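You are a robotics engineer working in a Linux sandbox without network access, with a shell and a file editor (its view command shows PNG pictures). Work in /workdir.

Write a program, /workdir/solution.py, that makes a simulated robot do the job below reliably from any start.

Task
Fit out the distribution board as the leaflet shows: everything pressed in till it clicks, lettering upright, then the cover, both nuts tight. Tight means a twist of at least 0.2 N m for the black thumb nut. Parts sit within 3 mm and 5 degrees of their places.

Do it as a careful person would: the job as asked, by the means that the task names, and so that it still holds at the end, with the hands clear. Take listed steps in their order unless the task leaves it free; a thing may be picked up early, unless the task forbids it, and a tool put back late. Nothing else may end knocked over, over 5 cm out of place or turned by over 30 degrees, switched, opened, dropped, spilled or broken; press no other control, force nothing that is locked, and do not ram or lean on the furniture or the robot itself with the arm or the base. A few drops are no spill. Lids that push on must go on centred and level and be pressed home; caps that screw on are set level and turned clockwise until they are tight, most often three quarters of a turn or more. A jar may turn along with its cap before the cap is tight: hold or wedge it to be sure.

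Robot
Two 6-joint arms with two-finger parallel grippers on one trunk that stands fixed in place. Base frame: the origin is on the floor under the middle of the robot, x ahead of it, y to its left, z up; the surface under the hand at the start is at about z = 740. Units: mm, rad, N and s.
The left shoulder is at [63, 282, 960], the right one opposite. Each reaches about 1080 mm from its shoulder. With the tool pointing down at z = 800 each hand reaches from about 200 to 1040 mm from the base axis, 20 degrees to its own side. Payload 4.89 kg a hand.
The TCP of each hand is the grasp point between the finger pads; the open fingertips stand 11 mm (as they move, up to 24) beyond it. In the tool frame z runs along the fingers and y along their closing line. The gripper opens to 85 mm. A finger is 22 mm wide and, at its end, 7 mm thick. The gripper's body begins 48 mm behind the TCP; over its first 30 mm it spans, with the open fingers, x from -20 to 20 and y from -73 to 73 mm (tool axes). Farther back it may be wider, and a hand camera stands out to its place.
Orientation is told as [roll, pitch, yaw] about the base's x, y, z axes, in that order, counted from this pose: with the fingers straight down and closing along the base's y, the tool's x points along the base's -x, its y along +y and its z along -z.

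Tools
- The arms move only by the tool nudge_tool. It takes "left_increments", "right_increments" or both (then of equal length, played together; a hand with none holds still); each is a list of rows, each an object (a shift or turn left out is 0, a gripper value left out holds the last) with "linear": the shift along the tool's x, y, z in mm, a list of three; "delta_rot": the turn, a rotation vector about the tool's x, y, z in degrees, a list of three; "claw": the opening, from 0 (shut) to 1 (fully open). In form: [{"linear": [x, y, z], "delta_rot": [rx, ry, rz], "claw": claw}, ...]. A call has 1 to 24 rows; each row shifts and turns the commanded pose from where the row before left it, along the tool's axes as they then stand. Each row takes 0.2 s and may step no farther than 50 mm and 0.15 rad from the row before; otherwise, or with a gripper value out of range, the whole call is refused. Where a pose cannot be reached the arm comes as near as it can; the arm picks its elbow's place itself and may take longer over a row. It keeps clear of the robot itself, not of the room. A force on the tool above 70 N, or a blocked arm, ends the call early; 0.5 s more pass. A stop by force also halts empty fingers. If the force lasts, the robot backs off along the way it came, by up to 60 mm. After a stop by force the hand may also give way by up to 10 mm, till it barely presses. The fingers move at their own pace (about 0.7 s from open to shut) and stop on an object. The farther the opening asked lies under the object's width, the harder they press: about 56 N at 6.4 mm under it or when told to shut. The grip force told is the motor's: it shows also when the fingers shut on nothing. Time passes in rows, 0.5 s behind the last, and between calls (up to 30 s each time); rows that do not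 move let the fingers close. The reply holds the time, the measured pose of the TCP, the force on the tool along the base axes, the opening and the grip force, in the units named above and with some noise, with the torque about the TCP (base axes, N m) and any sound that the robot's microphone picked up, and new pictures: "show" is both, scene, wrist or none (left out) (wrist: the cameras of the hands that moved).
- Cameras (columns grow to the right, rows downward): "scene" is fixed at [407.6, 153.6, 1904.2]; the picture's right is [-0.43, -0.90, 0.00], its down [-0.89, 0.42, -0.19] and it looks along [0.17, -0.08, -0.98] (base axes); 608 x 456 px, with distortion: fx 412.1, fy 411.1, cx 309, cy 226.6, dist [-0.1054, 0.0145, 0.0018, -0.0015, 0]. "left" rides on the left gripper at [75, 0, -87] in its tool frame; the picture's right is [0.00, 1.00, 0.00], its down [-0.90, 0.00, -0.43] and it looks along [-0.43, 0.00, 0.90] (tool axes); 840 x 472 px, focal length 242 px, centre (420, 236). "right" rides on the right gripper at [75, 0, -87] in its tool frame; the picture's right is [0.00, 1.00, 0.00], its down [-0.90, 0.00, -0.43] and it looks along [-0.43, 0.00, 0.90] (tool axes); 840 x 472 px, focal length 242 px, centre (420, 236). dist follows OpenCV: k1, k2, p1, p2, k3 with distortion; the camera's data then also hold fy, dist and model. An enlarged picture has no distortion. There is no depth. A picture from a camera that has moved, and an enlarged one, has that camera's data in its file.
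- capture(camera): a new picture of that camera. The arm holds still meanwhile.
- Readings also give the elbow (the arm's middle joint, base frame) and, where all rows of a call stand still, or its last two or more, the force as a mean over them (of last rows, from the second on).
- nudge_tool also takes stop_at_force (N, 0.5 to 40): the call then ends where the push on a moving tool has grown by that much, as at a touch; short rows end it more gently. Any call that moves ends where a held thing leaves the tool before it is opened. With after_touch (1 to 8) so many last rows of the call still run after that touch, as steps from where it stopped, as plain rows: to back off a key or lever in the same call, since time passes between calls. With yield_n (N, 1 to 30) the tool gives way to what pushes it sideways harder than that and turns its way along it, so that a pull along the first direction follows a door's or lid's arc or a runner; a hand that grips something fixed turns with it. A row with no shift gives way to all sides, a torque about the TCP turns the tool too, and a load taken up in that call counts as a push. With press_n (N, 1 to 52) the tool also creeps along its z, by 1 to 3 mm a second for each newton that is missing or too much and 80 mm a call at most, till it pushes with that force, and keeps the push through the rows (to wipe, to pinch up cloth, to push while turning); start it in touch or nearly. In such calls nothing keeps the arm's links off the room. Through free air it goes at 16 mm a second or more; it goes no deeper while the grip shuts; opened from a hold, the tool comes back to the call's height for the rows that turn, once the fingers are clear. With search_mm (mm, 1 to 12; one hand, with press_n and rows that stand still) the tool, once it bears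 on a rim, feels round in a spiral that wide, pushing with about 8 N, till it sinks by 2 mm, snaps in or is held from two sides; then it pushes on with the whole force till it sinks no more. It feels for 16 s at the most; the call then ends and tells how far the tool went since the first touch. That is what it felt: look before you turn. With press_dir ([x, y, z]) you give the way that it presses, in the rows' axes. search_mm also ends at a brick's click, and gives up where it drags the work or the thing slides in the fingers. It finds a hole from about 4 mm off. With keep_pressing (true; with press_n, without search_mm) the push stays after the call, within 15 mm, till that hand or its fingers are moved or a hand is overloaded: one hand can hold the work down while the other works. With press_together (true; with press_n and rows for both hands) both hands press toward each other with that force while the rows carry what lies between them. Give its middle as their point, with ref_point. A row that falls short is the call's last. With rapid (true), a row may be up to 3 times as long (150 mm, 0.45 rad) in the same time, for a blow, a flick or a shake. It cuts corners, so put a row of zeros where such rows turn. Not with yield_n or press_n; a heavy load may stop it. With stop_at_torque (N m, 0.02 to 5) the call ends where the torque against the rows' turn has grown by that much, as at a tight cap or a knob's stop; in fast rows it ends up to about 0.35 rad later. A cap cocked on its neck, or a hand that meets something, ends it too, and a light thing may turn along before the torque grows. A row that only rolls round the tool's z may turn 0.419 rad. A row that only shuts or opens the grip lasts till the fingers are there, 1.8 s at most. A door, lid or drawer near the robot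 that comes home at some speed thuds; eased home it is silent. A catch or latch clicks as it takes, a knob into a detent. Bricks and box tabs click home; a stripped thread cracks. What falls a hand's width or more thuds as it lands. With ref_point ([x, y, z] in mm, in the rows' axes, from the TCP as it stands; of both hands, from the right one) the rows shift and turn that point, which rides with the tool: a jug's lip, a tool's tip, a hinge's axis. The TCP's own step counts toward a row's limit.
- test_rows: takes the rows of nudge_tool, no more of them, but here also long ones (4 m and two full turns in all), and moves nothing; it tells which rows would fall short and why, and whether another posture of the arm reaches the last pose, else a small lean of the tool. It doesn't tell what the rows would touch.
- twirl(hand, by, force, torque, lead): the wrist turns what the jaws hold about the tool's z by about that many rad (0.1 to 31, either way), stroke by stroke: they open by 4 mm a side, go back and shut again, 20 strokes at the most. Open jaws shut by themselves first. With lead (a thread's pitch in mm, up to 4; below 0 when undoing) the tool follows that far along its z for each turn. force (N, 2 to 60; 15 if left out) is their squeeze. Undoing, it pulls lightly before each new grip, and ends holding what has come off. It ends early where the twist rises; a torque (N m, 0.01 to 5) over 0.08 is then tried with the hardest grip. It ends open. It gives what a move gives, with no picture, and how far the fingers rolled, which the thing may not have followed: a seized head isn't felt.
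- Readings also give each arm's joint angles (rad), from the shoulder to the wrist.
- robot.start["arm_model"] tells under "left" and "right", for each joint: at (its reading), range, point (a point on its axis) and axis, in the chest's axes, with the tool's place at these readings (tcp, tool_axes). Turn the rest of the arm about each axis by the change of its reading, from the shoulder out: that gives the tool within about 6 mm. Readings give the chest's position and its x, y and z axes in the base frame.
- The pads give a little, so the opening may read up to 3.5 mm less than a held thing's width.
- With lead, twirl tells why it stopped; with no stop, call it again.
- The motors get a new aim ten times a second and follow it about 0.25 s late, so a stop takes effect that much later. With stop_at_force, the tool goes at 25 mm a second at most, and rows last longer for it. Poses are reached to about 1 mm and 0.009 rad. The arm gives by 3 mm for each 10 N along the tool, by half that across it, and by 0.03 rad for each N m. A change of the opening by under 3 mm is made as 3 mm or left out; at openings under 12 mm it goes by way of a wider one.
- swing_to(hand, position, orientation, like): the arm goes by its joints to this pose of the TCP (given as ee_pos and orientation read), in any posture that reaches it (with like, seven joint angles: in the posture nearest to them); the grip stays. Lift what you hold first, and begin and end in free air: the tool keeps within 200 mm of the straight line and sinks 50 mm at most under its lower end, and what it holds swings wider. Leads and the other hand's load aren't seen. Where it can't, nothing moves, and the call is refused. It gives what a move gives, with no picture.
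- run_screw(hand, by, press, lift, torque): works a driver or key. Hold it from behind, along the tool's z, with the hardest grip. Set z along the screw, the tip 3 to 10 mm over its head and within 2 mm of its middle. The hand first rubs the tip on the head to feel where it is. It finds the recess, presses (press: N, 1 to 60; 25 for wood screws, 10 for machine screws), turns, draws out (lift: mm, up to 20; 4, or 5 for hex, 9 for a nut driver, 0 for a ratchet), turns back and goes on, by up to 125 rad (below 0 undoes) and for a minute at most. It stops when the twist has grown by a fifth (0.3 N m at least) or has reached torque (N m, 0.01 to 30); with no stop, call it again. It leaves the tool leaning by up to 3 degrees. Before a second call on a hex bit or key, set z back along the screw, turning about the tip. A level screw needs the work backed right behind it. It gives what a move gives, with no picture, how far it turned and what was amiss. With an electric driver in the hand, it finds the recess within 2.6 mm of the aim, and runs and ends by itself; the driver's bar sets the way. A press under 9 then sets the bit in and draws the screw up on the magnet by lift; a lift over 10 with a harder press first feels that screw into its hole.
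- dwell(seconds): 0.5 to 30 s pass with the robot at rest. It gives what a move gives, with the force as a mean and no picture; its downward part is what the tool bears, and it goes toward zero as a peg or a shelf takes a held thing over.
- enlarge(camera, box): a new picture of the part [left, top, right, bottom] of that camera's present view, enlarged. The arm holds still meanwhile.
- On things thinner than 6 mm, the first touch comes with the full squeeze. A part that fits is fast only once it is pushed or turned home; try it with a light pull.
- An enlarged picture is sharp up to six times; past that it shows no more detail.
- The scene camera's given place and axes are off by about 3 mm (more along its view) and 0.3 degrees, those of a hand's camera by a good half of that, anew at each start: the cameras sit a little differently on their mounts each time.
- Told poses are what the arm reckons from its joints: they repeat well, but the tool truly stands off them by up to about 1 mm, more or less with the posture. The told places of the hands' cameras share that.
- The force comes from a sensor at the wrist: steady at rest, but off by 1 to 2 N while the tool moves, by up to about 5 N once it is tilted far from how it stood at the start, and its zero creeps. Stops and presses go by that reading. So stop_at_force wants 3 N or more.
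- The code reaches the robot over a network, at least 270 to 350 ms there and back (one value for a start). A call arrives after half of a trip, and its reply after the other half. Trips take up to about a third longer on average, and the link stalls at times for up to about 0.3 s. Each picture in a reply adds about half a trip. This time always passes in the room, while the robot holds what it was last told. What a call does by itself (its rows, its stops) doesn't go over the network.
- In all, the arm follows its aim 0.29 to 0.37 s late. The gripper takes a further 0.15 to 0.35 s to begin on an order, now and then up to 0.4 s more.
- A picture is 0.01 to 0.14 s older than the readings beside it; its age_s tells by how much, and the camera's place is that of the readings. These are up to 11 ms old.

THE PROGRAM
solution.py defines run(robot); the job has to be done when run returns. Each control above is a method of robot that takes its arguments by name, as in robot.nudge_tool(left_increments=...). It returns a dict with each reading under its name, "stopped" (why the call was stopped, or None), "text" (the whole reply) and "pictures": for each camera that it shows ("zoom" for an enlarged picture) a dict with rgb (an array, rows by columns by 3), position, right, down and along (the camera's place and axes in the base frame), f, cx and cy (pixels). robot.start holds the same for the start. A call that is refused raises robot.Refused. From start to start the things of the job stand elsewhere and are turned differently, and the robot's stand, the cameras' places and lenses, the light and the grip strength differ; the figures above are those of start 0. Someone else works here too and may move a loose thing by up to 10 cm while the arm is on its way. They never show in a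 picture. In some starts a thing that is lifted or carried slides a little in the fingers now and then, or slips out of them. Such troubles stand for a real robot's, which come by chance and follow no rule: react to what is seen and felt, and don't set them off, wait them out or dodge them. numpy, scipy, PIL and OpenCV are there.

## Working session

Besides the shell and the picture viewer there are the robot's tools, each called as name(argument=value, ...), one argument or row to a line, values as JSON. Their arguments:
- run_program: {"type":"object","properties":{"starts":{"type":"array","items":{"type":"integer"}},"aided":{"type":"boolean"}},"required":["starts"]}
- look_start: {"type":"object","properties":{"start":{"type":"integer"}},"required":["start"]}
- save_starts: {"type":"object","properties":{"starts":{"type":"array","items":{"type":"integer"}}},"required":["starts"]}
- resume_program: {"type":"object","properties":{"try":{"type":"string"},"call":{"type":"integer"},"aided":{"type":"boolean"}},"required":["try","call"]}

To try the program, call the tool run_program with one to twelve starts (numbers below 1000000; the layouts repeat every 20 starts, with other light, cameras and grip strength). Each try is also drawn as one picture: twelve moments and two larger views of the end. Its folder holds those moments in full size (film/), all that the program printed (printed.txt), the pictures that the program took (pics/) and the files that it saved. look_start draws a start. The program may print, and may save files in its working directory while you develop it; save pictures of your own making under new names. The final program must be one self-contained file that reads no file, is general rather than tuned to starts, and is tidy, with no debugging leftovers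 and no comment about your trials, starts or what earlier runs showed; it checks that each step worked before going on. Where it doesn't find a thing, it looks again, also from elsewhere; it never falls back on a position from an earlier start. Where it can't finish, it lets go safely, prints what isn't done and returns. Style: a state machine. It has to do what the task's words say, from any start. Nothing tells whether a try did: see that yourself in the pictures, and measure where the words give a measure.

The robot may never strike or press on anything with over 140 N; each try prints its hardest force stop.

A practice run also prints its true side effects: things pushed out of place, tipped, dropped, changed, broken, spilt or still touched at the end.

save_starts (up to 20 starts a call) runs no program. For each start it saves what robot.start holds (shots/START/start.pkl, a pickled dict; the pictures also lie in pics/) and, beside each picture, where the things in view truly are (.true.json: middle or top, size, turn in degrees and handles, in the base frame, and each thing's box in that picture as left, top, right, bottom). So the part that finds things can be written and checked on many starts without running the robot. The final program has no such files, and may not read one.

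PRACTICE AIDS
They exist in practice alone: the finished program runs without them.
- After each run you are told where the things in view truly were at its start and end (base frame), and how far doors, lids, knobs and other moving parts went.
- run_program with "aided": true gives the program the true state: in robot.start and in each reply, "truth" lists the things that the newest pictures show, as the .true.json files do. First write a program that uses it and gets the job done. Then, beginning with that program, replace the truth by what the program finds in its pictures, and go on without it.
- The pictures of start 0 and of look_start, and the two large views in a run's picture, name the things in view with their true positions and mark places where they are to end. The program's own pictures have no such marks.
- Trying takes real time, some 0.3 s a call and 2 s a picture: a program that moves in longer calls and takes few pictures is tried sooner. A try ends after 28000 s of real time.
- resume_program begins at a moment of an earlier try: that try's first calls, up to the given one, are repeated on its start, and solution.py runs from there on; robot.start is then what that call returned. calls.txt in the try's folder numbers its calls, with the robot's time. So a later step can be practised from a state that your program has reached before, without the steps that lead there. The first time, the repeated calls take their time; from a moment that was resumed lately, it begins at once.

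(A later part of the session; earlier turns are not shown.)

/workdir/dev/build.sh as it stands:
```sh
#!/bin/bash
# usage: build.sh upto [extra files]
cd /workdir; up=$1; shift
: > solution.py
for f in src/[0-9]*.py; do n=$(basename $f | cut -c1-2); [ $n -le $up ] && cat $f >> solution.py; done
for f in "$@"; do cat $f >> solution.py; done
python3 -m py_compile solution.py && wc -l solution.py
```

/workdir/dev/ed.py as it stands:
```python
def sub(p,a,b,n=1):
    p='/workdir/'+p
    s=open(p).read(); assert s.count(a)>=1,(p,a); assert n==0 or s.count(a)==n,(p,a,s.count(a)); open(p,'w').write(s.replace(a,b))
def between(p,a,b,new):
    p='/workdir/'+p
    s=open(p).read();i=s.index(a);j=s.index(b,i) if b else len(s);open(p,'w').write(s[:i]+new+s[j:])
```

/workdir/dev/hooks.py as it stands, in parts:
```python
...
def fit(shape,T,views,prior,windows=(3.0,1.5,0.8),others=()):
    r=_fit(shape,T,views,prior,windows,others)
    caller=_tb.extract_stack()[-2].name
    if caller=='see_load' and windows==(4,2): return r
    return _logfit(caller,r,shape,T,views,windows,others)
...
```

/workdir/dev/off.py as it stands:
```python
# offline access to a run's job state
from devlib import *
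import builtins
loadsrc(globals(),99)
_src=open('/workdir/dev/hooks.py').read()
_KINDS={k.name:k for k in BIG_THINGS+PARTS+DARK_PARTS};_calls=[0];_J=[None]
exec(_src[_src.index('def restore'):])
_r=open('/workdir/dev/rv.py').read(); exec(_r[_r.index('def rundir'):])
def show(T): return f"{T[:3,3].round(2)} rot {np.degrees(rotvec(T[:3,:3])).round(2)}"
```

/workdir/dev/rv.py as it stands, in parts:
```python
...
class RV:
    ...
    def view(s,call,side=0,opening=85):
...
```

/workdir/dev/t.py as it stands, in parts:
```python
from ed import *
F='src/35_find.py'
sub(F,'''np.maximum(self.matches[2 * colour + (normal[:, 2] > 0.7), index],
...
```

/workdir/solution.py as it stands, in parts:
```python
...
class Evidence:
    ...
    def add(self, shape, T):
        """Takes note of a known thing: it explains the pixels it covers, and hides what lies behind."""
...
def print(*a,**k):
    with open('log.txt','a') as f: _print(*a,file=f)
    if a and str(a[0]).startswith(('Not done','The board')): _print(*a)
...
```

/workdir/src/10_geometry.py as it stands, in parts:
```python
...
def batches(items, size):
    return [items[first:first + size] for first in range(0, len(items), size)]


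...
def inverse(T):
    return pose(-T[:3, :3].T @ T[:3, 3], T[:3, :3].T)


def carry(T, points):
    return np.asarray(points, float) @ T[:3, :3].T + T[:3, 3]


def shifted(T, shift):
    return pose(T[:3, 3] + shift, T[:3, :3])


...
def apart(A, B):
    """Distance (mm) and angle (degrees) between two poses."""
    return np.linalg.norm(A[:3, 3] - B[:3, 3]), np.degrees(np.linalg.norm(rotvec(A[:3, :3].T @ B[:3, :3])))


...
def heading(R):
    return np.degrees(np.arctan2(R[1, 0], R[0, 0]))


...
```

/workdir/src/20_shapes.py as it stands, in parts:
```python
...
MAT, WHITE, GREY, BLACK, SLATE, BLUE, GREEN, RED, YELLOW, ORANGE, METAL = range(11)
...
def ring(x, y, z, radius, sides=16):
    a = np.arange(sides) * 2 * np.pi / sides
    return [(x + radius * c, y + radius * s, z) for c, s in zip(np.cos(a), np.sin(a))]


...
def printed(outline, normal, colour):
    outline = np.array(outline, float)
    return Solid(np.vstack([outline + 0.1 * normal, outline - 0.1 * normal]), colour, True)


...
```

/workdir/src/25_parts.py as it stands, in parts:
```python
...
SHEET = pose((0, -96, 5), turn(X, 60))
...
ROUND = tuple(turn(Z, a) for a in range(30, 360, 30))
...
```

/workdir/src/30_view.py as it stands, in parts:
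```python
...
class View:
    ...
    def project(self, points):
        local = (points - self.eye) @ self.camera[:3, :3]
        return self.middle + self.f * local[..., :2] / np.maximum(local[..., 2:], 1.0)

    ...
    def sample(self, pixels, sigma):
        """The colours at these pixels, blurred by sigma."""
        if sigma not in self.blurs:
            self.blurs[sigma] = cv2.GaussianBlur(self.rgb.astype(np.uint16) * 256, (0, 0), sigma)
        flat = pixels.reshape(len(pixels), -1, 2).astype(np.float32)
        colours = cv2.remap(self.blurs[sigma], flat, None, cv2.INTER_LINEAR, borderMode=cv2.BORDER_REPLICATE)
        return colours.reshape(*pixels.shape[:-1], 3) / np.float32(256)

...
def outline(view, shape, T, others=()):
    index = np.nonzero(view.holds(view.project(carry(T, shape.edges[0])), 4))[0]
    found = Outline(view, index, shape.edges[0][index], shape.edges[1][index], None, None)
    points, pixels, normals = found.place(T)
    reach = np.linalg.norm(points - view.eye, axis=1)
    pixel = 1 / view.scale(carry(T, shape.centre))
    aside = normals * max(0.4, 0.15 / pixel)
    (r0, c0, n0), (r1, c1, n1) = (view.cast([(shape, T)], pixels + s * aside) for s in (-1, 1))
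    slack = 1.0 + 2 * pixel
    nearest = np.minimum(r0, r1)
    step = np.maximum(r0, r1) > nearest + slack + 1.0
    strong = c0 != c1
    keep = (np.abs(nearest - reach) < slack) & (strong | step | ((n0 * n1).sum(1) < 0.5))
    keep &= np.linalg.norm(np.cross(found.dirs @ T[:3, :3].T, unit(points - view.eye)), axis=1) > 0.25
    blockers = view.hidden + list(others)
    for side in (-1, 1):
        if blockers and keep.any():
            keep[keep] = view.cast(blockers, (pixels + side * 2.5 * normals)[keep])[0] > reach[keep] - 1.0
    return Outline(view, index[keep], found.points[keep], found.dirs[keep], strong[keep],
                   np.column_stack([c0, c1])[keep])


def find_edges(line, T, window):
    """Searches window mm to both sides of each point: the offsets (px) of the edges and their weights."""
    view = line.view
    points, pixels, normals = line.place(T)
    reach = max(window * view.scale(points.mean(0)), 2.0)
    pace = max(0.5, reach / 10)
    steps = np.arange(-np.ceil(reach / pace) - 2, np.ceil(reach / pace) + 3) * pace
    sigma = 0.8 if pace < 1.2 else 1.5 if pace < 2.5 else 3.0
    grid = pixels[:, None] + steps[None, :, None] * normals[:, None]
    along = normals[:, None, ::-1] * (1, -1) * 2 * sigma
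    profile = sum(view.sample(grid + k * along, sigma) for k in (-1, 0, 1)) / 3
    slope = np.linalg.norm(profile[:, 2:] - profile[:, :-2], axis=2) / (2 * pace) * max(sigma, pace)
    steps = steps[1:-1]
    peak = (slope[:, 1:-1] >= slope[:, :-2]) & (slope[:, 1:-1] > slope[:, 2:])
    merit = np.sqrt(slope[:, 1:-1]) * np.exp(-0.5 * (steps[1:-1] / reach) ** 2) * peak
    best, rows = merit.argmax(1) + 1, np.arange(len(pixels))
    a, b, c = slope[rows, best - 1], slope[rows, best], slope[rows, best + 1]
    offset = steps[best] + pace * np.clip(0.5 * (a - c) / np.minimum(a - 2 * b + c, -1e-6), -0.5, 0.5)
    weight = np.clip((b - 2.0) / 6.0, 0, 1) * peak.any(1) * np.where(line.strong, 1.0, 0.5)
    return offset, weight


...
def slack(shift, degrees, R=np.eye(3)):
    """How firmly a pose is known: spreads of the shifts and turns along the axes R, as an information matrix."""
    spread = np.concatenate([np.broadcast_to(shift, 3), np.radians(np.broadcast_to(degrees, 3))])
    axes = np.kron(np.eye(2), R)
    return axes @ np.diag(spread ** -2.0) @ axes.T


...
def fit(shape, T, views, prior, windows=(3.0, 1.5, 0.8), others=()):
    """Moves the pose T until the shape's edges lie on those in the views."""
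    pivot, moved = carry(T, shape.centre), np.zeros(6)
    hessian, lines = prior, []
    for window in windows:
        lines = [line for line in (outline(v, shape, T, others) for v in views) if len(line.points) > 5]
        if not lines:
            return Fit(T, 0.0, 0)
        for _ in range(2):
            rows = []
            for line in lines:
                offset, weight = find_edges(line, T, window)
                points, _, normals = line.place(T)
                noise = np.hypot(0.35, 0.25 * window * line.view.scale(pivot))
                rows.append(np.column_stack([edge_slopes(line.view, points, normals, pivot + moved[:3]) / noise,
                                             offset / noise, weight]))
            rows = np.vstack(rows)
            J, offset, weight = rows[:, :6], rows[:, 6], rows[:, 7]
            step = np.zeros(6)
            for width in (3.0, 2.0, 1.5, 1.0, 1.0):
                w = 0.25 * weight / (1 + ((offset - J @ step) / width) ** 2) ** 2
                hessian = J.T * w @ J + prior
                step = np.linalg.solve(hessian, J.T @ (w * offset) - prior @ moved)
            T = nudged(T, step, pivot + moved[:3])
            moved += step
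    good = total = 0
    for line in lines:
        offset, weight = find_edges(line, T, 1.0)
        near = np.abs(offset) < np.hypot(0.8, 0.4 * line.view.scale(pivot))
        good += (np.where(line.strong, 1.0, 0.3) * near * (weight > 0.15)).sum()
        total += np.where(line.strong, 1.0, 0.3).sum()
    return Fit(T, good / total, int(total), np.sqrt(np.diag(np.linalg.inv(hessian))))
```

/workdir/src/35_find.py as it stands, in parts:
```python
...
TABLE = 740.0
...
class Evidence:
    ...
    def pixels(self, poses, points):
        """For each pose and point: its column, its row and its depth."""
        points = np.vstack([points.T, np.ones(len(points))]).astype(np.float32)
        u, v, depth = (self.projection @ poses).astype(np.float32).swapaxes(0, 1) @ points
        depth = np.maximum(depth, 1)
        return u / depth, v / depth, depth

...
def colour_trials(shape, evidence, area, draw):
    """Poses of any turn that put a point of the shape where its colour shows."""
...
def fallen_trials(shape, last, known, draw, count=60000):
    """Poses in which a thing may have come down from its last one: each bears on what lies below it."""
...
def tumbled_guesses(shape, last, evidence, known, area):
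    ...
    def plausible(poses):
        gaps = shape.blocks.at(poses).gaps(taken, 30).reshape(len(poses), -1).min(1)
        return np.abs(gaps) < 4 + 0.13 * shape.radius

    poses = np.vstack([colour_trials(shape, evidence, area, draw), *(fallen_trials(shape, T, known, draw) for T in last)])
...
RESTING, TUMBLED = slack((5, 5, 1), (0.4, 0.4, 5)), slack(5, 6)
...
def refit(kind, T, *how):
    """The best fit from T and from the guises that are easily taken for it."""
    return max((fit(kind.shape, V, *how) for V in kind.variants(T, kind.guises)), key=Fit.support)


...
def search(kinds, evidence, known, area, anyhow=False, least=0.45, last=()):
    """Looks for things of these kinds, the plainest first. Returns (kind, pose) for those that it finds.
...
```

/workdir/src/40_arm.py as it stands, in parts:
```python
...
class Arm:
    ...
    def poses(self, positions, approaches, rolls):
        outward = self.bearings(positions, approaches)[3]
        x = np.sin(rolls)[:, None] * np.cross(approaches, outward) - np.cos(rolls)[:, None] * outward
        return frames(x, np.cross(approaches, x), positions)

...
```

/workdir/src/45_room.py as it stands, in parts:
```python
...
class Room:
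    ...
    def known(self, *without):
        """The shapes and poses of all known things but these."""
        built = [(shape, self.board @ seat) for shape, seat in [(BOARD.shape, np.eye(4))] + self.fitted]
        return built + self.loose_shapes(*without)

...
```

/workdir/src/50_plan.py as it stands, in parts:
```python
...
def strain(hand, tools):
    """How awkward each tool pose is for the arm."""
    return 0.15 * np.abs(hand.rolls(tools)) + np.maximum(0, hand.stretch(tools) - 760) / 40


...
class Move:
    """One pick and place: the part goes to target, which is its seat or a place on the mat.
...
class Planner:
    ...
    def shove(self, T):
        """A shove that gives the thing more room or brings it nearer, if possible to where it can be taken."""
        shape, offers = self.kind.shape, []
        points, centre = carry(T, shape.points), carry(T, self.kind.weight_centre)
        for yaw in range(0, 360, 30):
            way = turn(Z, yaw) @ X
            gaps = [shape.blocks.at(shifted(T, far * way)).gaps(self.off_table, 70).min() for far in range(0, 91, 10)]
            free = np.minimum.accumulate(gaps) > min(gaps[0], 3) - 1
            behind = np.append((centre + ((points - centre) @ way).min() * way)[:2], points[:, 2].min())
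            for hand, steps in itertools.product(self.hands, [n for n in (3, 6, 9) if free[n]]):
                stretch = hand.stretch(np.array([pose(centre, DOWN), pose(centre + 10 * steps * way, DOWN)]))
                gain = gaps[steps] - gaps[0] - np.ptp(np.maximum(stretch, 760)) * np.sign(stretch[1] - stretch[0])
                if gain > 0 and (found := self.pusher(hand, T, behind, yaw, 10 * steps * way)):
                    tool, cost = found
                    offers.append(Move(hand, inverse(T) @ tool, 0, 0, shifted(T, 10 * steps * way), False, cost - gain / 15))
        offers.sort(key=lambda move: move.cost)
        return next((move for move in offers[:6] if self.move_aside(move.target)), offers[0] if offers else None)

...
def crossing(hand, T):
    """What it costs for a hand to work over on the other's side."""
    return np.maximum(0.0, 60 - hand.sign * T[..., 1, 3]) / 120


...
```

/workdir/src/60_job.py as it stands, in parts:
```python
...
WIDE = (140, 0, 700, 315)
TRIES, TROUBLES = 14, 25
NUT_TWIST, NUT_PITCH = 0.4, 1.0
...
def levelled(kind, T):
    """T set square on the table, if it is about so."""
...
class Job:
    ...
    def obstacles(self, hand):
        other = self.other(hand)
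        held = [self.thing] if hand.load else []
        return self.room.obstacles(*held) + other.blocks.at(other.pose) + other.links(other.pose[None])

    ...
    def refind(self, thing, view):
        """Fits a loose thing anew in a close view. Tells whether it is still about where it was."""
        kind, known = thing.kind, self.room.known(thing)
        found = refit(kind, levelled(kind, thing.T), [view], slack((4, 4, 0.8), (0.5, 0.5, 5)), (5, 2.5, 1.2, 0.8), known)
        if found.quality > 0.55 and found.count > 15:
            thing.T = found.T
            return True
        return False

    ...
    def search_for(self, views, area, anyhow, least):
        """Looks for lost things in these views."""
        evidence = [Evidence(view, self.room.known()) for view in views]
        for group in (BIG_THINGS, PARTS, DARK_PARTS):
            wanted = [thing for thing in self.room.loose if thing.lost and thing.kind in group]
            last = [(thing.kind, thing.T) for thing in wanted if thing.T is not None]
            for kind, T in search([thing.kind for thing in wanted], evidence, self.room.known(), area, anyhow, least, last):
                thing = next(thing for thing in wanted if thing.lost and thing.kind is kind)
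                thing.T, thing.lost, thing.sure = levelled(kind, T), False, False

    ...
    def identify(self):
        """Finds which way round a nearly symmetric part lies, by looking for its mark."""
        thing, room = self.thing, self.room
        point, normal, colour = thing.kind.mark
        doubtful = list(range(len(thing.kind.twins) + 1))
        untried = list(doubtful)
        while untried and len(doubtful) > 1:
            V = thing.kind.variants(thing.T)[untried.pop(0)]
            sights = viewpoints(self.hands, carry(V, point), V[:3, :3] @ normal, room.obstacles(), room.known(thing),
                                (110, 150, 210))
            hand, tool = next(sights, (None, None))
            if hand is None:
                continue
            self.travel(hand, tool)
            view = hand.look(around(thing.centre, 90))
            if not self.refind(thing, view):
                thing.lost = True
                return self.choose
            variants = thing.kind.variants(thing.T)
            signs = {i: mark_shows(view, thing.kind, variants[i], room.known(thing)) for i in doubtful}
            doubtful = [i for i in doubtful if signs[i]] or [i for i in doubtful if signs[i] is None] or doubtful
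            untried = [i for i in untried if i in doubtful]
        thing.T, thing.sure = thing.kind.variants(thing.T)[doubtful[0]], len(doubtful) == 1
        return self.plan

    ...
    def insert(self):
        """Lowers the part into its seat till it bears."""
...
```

```bash
cd /workdir; python3 - <<'E'
import sys; sys.path.insert(0,'dev')
from ed import *
F='src/35_find.py'
sub(F,'''        return np.abs(gaps) < 4 + 0.13 * shape.radius
''','''        return (np.abs(gaps) < 4 + 0.13 * shape.radius) & (poses[:, 2] @ [*shape.centre, 1] < TABLE + 140)
''')
E
cat src/55_leaflet.py; dev/build.sh 99; awk 'length>120{print FILENAME": "FNR": "length}' src/*.py; grep -h "^    \['" runs/01[1345]*/log.txt | sort | uniq -c; ls runs/015_start53/pics | head -30
```

```text
# ----------------------------------------------------------------- the steps

@dataclass(eq=False)
class Step:
    """One part to fit: its seat in the board's frame, the point of it on which fingertips can push it home,
    and how far above its seat it may begin to bear."""
    kind: Kind
    seat: np.ndarray
    push_at: tuple = None
    bears: float = 3.0


RAIL = 14.5
BREAKER_SLOTS = (18, 36, 54, 72)
PLAN_PANEL = corners((55, 146), (8, 82), [0])
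PLAN_STRIPS = np.array([(x, 45.7, 0) for x in (105.9, 111.6, 117.3, 123.0)])
PLAN_PAPER = np.array([(x, 21.0, 0) for x in range(82, 120, 3)])
INKS = {GREEN: (-1, 1.4, -0.4), RED: (1.4, -0.8, -0.6), BLUE: (-0.9, -0.3, 1.2), YELLOW: (0.8, 0.6, -1.4)}


def read_breaker_order(view, sheet):
    """The breakers' colours from left to right in the leaflet's plan view, or None if they don't show plainly."""
    def colours(points):
        return np.log(view.sample(view.project(carry(sheet, points)), 1.5) + 8)

    paper, readings = np.median(colours(PLAN_PAPER), axis=0), []
    for shift, order in itertools.product(np.arange(-2, 2.1, 0.5), itertools.permutations(INKS)):
        inks = np.mean([colours(PLAN_STRIPS + (shift, up, 0)) for up in (-1, 0, 1)], axis=0) - paper
        inks -= inks.mean(1, keepdims=True)
        likeness = (unit(inks) * unit([INKS[colour] for colour in order])).sum(1)
        readings.append(((likeness * np.minimum(1, np.linalg.norm(inks, axis=1) / 0.25)).min(), order))
    score, order = max(readings)
    return order if score > 0.5 else None


def leaflet_steps(breaker_order):
    nose = (0, 6, 66)
    return [Step(NEUTRAL_BAR, pose((-45, 68, 13)), (0, 0, 26)),
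            Step(EARTH_BAR, pose((45, 68, 13)), (0, 0, 26)),
            Step(SURGE_BASE, pose((-36, 0, RAIL)), (0, 0, 22)),
            Step(MAIN_SWITCH, pose((-63, 0, RAIL)), nose),
            Step(CARTRIDGE, pose((-36, 0, RAIL + 22)), (3, 0, 44), 15.5),
            Step(TRIP, pose((-9, 0, RAIL)), nose),
            *(Step(BREAKERS[colour], pose((x, 0, RAIL)), nose) for colour, x in zip(breaker_order, BREAKER_SLOTS)),
            Step(BUSBAR, pose((36, -33.75, 49.5)), (0, -1.5, 20)),
            Step(COVER, pose((0, 0, 28))),
            *(Step(NUT, pose((x, y, 75)), bears=8.3) for x, y in STUDS)]
2289 solution.py
src/20_shapes.py: 89: 123
src/25_parts.py: 72: 124
src/25_parts.py: 189: 123
src/35_find.py: 111: 125
src/35_find.py: 127: 125
src/35_find.py: 202: 122
src/35_find.py: 288: 121
src/35_find.py: 323: 122
src/35_find.py: 392: 123
src/40_arm.py: 210: 128
src/50_plan.py: 141: 125
src/50_plan.py: 300: 125
src/60_job.py: 90: 122
src/60_job.py: 112: 124
src/60_job.py: 156: 124
src/60_job.py: 306: 123
src/60_job.py: 375: 123
src/60_job.py: 486: 122
     45     ['green breaker', 'red breaker', 'blue breaker', 'yellow breaker']
000_left.json
000_left.png
000_right.json
000_right.png
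000_scene.json
000_scene.png
003_zoom.json
003_zoom.png
004_zoom.json
004_zoom.png
007_zoom.json
007_zoom.png
010_zoom.json
010_zoom.png
012_zoom.json
012_zoom.png
016_zoom.json
016_zoom.png
017_zoom.json
017_zoom.png
020_zoom.json
020_zoom.png
022_zoom.json
022_zoom.png
025_zoom.json
025_zoom.png
027_zoom.json
027_zoom.png
028_zoom.json
028_zoom.png
```

```bash
cd /workdir; grep -m3 -A3 "== read_leaflet" runs/015_start53/log.txt | cut -c1-160; ls runs/015_start53/pics | sed -n 28,36p; ls pics | head -50
```

```text
== read_leaflet [] t=34 call=22 real=353
   fit read_leaflet pic23 r263 q 0.87 n 267 moved [0.64 0.75 2.26] rot [ 1.44 -0.06  0.12]
    ['green breaker', 'red breaker', 'blue breaker', 'yellow breaker']
== choose [] t=34 call=24 real=372
027_zoom.png
028_zoom.json
028_zoom.png
030_zoom.json
030_zoom.png
036_zoom.json
036_zoom.png
052_zoom.json
052_zoom.png
a.jpg
bar.png
base.png
board.png
breaker.png
bus.png
cart.png
cover.png
lay0.png
lay1.png
m.jpg
m.png
m1.jpg
m2.png
main.png
scenes0.png
scenes12.png
scenes18.png
scenes6.png
t.jpg
```

View /workdir/runs/015_start53/pics/027_zoom.png

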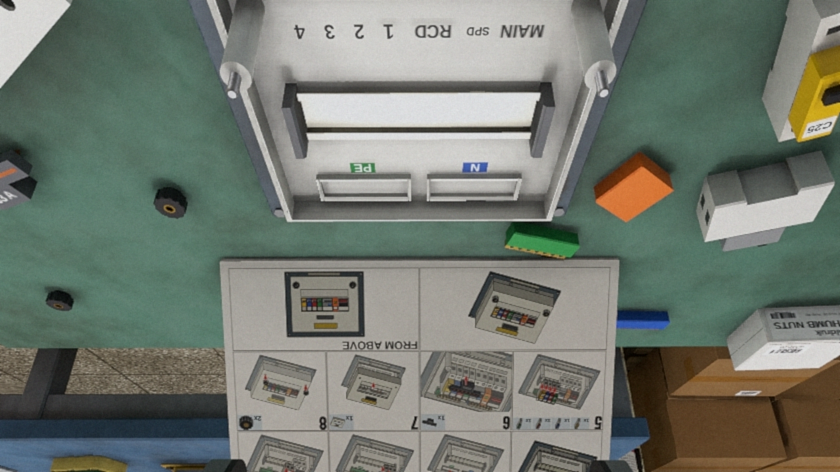

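```bash
cd /workdir/dev; export OMP_NUM_THREADS=1 OPENBLAS_NUM_THREADS=1; cat > t.py <<'E'
exec(open('off.py').read())
rv=RV('015_start53'); S=rv.st[2]; T=next(T for n,T,_,_ in S['loose'] if n=='leaflet')@SHEET
v=rv.view(23)
xs,ys=np.meshgrid(np.arange(-210,210,0.3),np.arange(297,0,-0.3))
p=v.project(carry(T,np.dstack([xs,ys,0*xs]).reshape(-1,3))).reshape(*xs.shape,2).astype(np.float32)
cv2.imwrite('../pics/t.jpg',cv2.remap(v.rgb[:,:,::-1].copy(),p,None,cv2.INTER_CUBIC))
E
python3 t.py
```

```text
(no output)
```

View /workdir/pics/t.jpg

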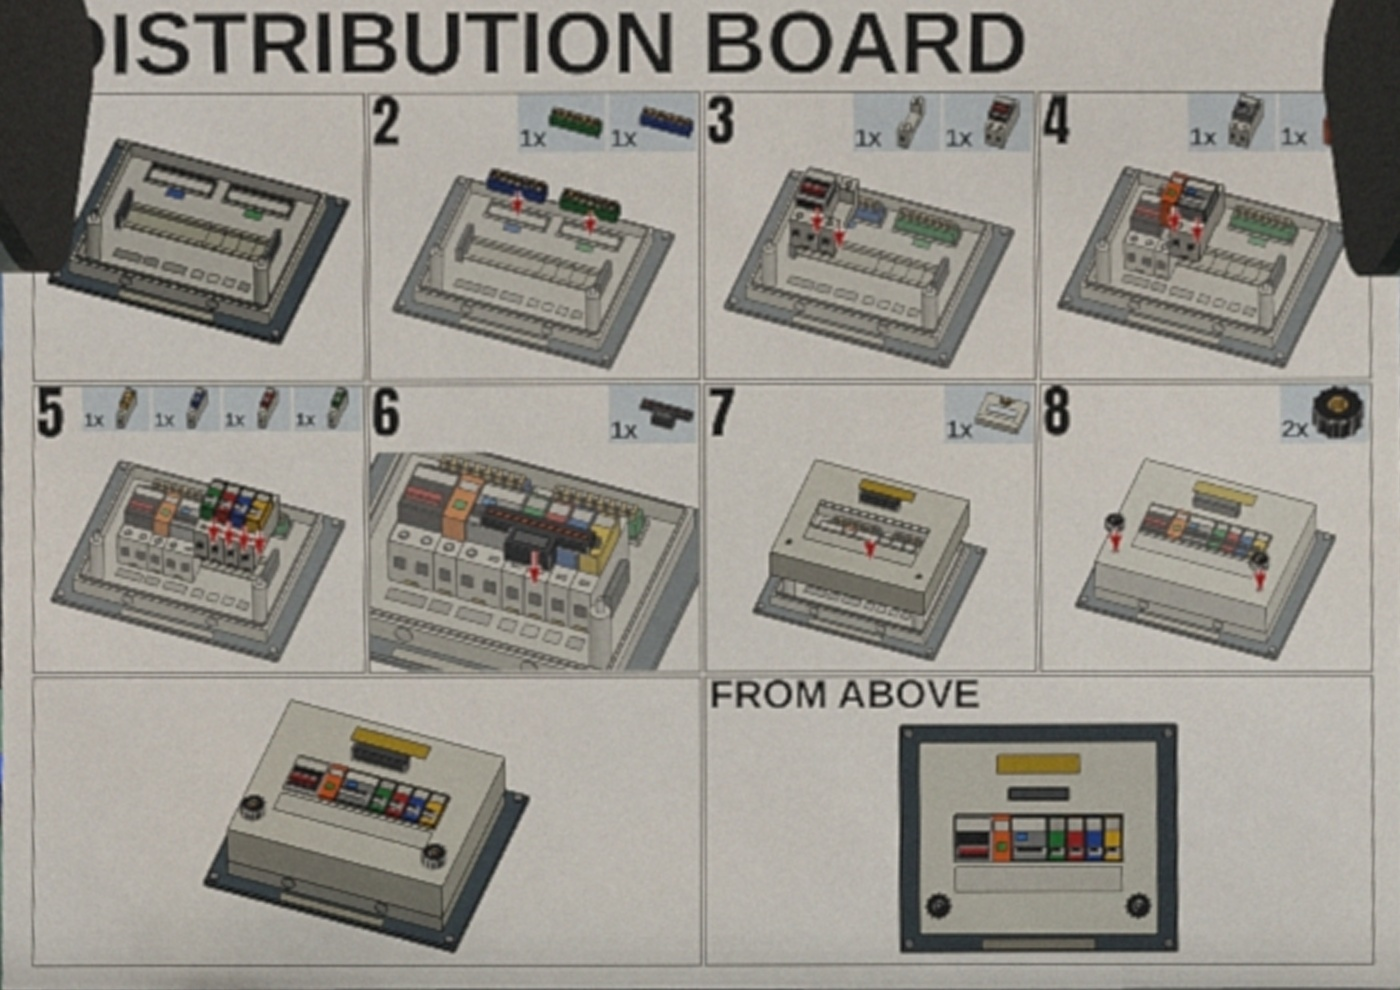

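```bash
cd /workdir; awk 'length>120{print FILENAME": "FNR": "$0}' src/*.py; python3 - <<'E'
import ast,re
s=open('solution.py').read(); t=ast.parse(s)
names=set()
for n in ast.walk(t):
    if isinstance(n,(ast.FunctionDef,ast.ClassDef)): names.add(n.name)
    if isinstance(n,ast.Name) and isinstance(n.ctx,ast.Store): names.add(n.id)
    if isinstance(n,ast.Attribute) and isinstance(n.ctx,ast.Store): names.add(n.attr)
    if isinstance(n,ast.alias): names.add(n.asname or n.name)
    if isinstance(n,ast.arg): names.add(n.arg)
print([n for n in names if len(re.findall(r'\b'+n+r'\b',s))<2])
for f in ast.walk(t):
    if isinstance(f,ast.FunctionDef):
        st={n.id for n in ast.walk(f) if isinstance(n,ast.Name) and isinstance(n.ctx,ast.Store)}|{a.arg for a in f.args.args}
        ld={n.id for n in ast.walk(f) if isinstance(n,ast.Name) and isinstance(n.ctx,ast.Load)}
        if st-ld-{'_','self'}: print(f.name,st-ld-{'_','self'})
E
grep -n "spread" src/*.py | cut -c1-140
```

```text
src/20_shapes.py: 89:         return np.hstack([-np.maximum.reduceat(some @ self.planes[:, :3].T + self.planes[:, 3], self.starts, axis=1).min(1)
src/25_parts.py: 72:         solids += [printed(ring(0, 0, z, 4.77), normal, METAL), printed(ring(0, 0, z, 3.23) + 0.05 * normal, normal, BLACK)]
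src/25_parts.py: 189:            guises=tuple(turn(X, a) @ turn(Z, b) for a in (0, 180) for b in (0, 10, -10))[1:], alike=ROUND, fitting_grips=6)
src/35_find.py: 111:         index = np.clip(v, 0, self.height - 1).astype(np.int32) * self.width + np.clip(u, 0, self.width - 1).astype(np.int32)
src/35_find.py: 127:         match, explained = self.matches.take(index + layers * len(self.depth)).astype(np.float32), self.explained.take(index)
src/35_find.py: 202:     mat = cv2.morphologyEx(np.uint8(mat > 0.5).reshape(len(np.unique(points[:, 1])), -1), cv2.MORPH_OPEN, np.ones((4, 4)))
src/35_find.py: 288:         count, chance = int(40000 * shares[colour] / shares.sum()) + 1, np.maximum(signs[colour], 1e-3, dtype=float) ** 4
src/35_find.py: 323:     poses = np.vstack([colour_trials(shape, evidence, area, draw), *(fallen_trials(shape, T, known, draw) for T in last)])
src/35_find.py: 392:             fits += [settle(kind, off_shadow(kind.shape, T, evidence, known), evidence, known, RESTING) for T in rough[:2]]
src/40_arm.py: 210:             if np.linalg.norm((carry(self.pose, point) - carry(goal, point))[:2]) < within and apart(self.pose, goal)[1] < 0.25:
src/50_plan.py: 141:                     offers.append(Move(hand, inverse(T) @ tool, 0, 0, shifted(T, 10 * steps * way), False, cost - gain / 15))
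src/50_plan.py: 300:         cost = np.linalg.norm(sight, axis=1) / 100 + 7 - 3 * facing - 4 * ahead + strain(hand, tools) + crossing(hand, tools)
src/60_job.py: 90:         found = refit(kind, levelled(kind, thing.T), [view], slack((4, 4, 0.8), (0.5, 0.5, 5)), (5, 2.5, 1.2, 0.8), known)
src/60_job.py: 112:             for kind, T in search([thing.kind for thing in wanted], evidence, self.room.known(), area, anyhow, least, last):
src/60_job.py: 156:         elsewhere = viewpoints(self.hands, panel, sheet[:3, 2], self.room.obstacles(), self.room.known(leaflet), (150, 220))
src/60_job.py: 306:         """Takes a picture and finds in it how the part lies in the fingers. Returns it, or None if the part isn't seen."""
src/60_job.py: 375:         found = fit(self.room.assembly, self.room.board, [view], slack((2, 2, 1.5), (0.25, 0.25, 0.6)), (3, 1.5, 0.8, 0.6))
src/60_job.py: 486:         found = max((refit(thing.kind, shifted(seat, up * Z), [view], prior, (3, 1.5, 0.8, 0.6), [(room.assembly, board)])
['__add__']
identify {'colour'}
src/10_geometry.py:98:        spread = [(np.abs(b.poses[:, :3, :3]) * b.halves[:, None]).sum(2) for b in (self, other)]
src/10_geometry.py:101:            between = np.abs(self.poses[:, k, 3:] - other.poses[:, k, 3]) - spread[1][:, k]
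src/10_geometry.py:102:            near &= between < spread[0][:, k:k + 1] + most
src/30_view.py:125:    """How firmly a pose is known: spreads of the shifts and turns along the axes R, as an information matrix."""
src/30_view.py:126:    spread = np.concatenate([np.broadcast_to(shift, 3), np.radians(np.broadcast_to(degrees, 3))])
src/30_view.py:128:    return axes @ np.diag(spread ** -2.0) @ axes.T
src/30_view.py:136:    spread: np.ndarray = None
src/35_find.py:6:# the spread about that run, its log brightness on top and at a side, and what a match is worth.
src/35_find.py:31:    for spread, middle in ((0.17, (-0.3, -0.17)), (0.06, None)):
src/35_find.py:33:        like = (np.abs(red - middle[0]) < spread) & (np.abs(blue - middle[1]) < spread)
src/35_find.py:45:    for first, last, spread, top, side, _ in PALETTE.values():
src/35_find.py:48:        hue = np.exp(-0.5 * ((chroma - first - along[..., None] * run) ** 2).sum(-1) / (spread ** 2 + grain ** 2))
```

```bash
cd /workdir/dev; cat > t.py <<'E'
from ed import *
sub('src/20_shapes.py','''        return np.hstack([-np.maximum.reduceat(some @ self.planes[:, :3].T + self.planes[:, 3], self.starts, axis=1).min(1)
                          for some in batches(points, 1000)])''','''        heights = (some @ self.planes[:, :3].T + self.planes[:, 3] for some in batches(points, 1000))
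        return np.hstack([-np.maximum.reduceat(some, self.starts, axis=1).min(1) for some in heights])''')
F='src/25_parts.py'
sub(F,'normal, METAL), printed(ring(0, 0, z, 3.23)','normal, METAL),\n                   printed(ring(0, 0, z, 3.23)')
sub(F,'[1:], alike=ROUND, fitting_grips=6)','[1:],\n           alike=ROUND, fitting_grips=6)')
F='src/30_view.py'
sub(F,'    spread: np.ndarray = None\n','')
sub(F,'''    hessian, lines = prior, []
''','')
sub(F,'''                hessian = J.T * w @ J + prior
                step = np.linalg.solve(hessian, J.T''','''                step = np.linalg.solve(J.T * w @ J + prior, J.T''')
sub(F,', int(total), np.sqrt(np.diag(np.linalg.inv(hessian))))',', int(total))')
sub(F,'''    slack = 1.0 + 2 * pixel
''','''    margin = 1.0 + 2 * pixel
''')
sub(F,'nearest + slack + 1.0','nearest + margin + 1.0')
sub(F,'np.abs(nearest - reach) < slack)','np.abs(nearest - reach) < margin)')
sub(F,'''    grid = pixels[:, None] +''','''    probes = pixels[:, None] +''')
sub(F,'view.sample(grid + k','view.sample(probes + k')
F='src/35_find.py'
sub(F,'''        index = np.clip(v, 0, self.height - 1).astype(np.int32) * self.width + np.clip(u, 0, self.width - 1).astype(np.int32)
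''','''        row, column = np.clip(v, 0, self.height - 1).astype(np.int32), np.clip(u, 0, self.width - 1).astype(np.int32)
        index = row * self.width + column
''')
sub(F,'''        match, explained = self.matches.take(index + layers * len(self.depth)).astype(np.float32), self.explained.take(index)
''','''        match = self.matches.take(index + layers * len(self.depth)).astype(np.float32)
        explained = self.explained.take(index)
''')
sub(F,'''    mat = cv2.morphologyEx(np.uint8(mat > 0.5).reshape(len(np.unique(points[:, 1])), -1), cv2.MORPH_OPEN, np.ones((4, 4)))
    _, labels, stats, _ = cv2.connectedComponentsWithStats(mat)''','''    mat = np.uint8(mat > 0.5).reshape(len(np.unique(points[:, 1])), -1)
    _, labels, stats, _ = cv2.connectedComponentsWithStats(cv2.morphologyEx(mat, cv2.MORPH_OPEN, np.ones((4, 4))))''')
sub(F,'''        count, chance = int(40000 * shares[colour] / shares.sum()) + 1, np.maximum(signs[colour], 1e-3, dtype=float) ** 4
''','''        count = int(40000 * shares[colour] / shares.sum()) + 1
        chance = np.maximum(signs[colour], 1e-3, dtype=float) ** 4
''')
sub(F,'''    poses = np.vstack([colour_trials(shape, evidence, area, draw), *(fallen_trials(shape, T, known, draw) for T in last)])''','''    poses = np.vstack([colour_trials(shape, evidence, area, draw)]
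                      + [fallen_trials(shape, T, known, draw) for T in last])''')
sub(F,'evidence, known, RESTING) for T in rough[:2]]','evidence, known, RESTING)\n                     for T in rough[:2]]')
sub('src/40_arm.py','''            if np.linalg.norm((carry(self.pose, point) - carry(goal, point))[:2]) < within and apart(self.pose, goal)[1] < 0.25:''','''            lag = carry(self.pose, point) - carry(goal, point)
            if np.linalg.norm(lag[:2]) < within and apart(self.pose, goal)[1] < 0.25:''')
F='src/50_plan.py'
sub(F,'''                    tool, cost = found
                    offers.append(Move(hand, inverse(T) @ tool, 0, 0, shifted(T, 10 * steps * way), False, cost - gain / 15))''','''                    (tool, cost), target = found, shifted(T, 10 * steps * way)
                    offers.append(Move(hand, inverse(T) @ tool, 0, 0, target, False, cost - gain / 15))''')
sub(F,'''7 - 3 * facing - 4 * ahead + strain(hand, tools) + crossing(hand, tools)
''','''7 - 3 * facing - 4 * ahead
        cost += strain(hand, tools) + crossing(hand, tools)
''')
F='src/60_job.py'
sub(F,'''        kind, known = thing.kind, self.room.known(thing)
        found = refit(kind, levelled(kind, thing.T), [view], slack((4, 4, 0.8), (0.5, 0.5, 5)), (5, 2.5, 1.2, 0.8), known)''','''        kind, known, prior = thing.kind, self.room.known(thing), slack((4, 4, 0.8), (0.5, 0.5, 5))
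        found = refit(kind, levelled(kind, thing.T), [view], prior, (5, 2.5, 1.2, 0.8), known)''')
sub(F,'''            last = [(thing.kind, thing.T) for thing in wanted if thing.T is not None]
            for kind, T in search([thing.kind for thing in wanted], evidence,''','''            kinds, last = [t.kind for t in wanted], [(t.kind, t.T) for t in wanted if t.T is not None]
            for kind, T in search(kinds, evidence,''')
sub(F,'self.room.obstacles(), self.room.known(leaflet), (150, 220))','self.room.obstacles(), self.room.known(leaflet),\n                               (150, 220))')
sub(F,"Takes a picture and finds in it how the part lies in the fingers. Returns it, or None if the part isn't seen.","Finds in a new picture how the part lies in the fingers. Returns it, or None if the part isn't seen.")
sub(F,'''        found = fit(self.room.assembly, self.room.board, [view], slack((2, 2, 1.5), (0.25, 0.25, 0.6)), (3, 1.5, 0.8, 0.6))''','''        found = fit(self.room.assembly, self.room.board, [view], slack((2, 2, 1.5), (0.25, 0.25, 0.6)), CLOSING_IN)''')
sub(F,'prior, (3, 1.5, 0.8, 0.6), [(room','prior, CLOSING_IN, [(room')
sub(F,'TRIES, TROUBLES =','CLOSING_IN = (3, 1.5, 0.8, 0.6)\nTRIES, TROUBLES =')
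sub(F,'point, normal, colour = thing.kind.mark','point, normal, _ = thing.kind.mark')
E
python3 t.py; cd ..; awk 'length>120{print FILENAME": "FNR": "$0}' src/*.py; grep -n "heading(" src/*.py; dev/build.sh 99 dev/hooks.py; cd dev; export OMP_NUM_THREADS=1 OPENBLAS_NUM_THREADS=1; python3 tseek.py 015_start55; python3 tfind.py 3 7
```

```text
src/10_geometry.py:73:def heading(R):
2413 solution.py
015_start55 159 earth bar views 3/3 8s same
015_start55 236 surge base views 2/2 4s same
015_start55 306 main switch views 2/2 2s same
015_start55 430 earth leakage trip views 2/2 5s same
015_start55 487 green breaker views 2/2 5s same
015_start55 547 red breaker views 2/2 5s same
015_start55 631 blue breaker views 2/2 5s same
015_start55 689 yellow breaker views 2/2 2s same
015_start55 811 cover views 2/2 12s same
3 [ 295 -610  975  545] [ 1.8 12.9 41.7 53.9]  [] 
7 [ 295 -630  975  495] [ 1.8  9.5 35.1 43.5]  [] 
```

```bash
cd /workdir; python3 - <<'E'
import sys; sys.path.insert(0,'dev')
from ed import *
between('src/10_geometry.py','def heading(R):','class Blocks','')
E
dev/build.sh 99 dev/hooks.py; grep -n "heading(" solution.py
```

```text
2409 solution.py
```

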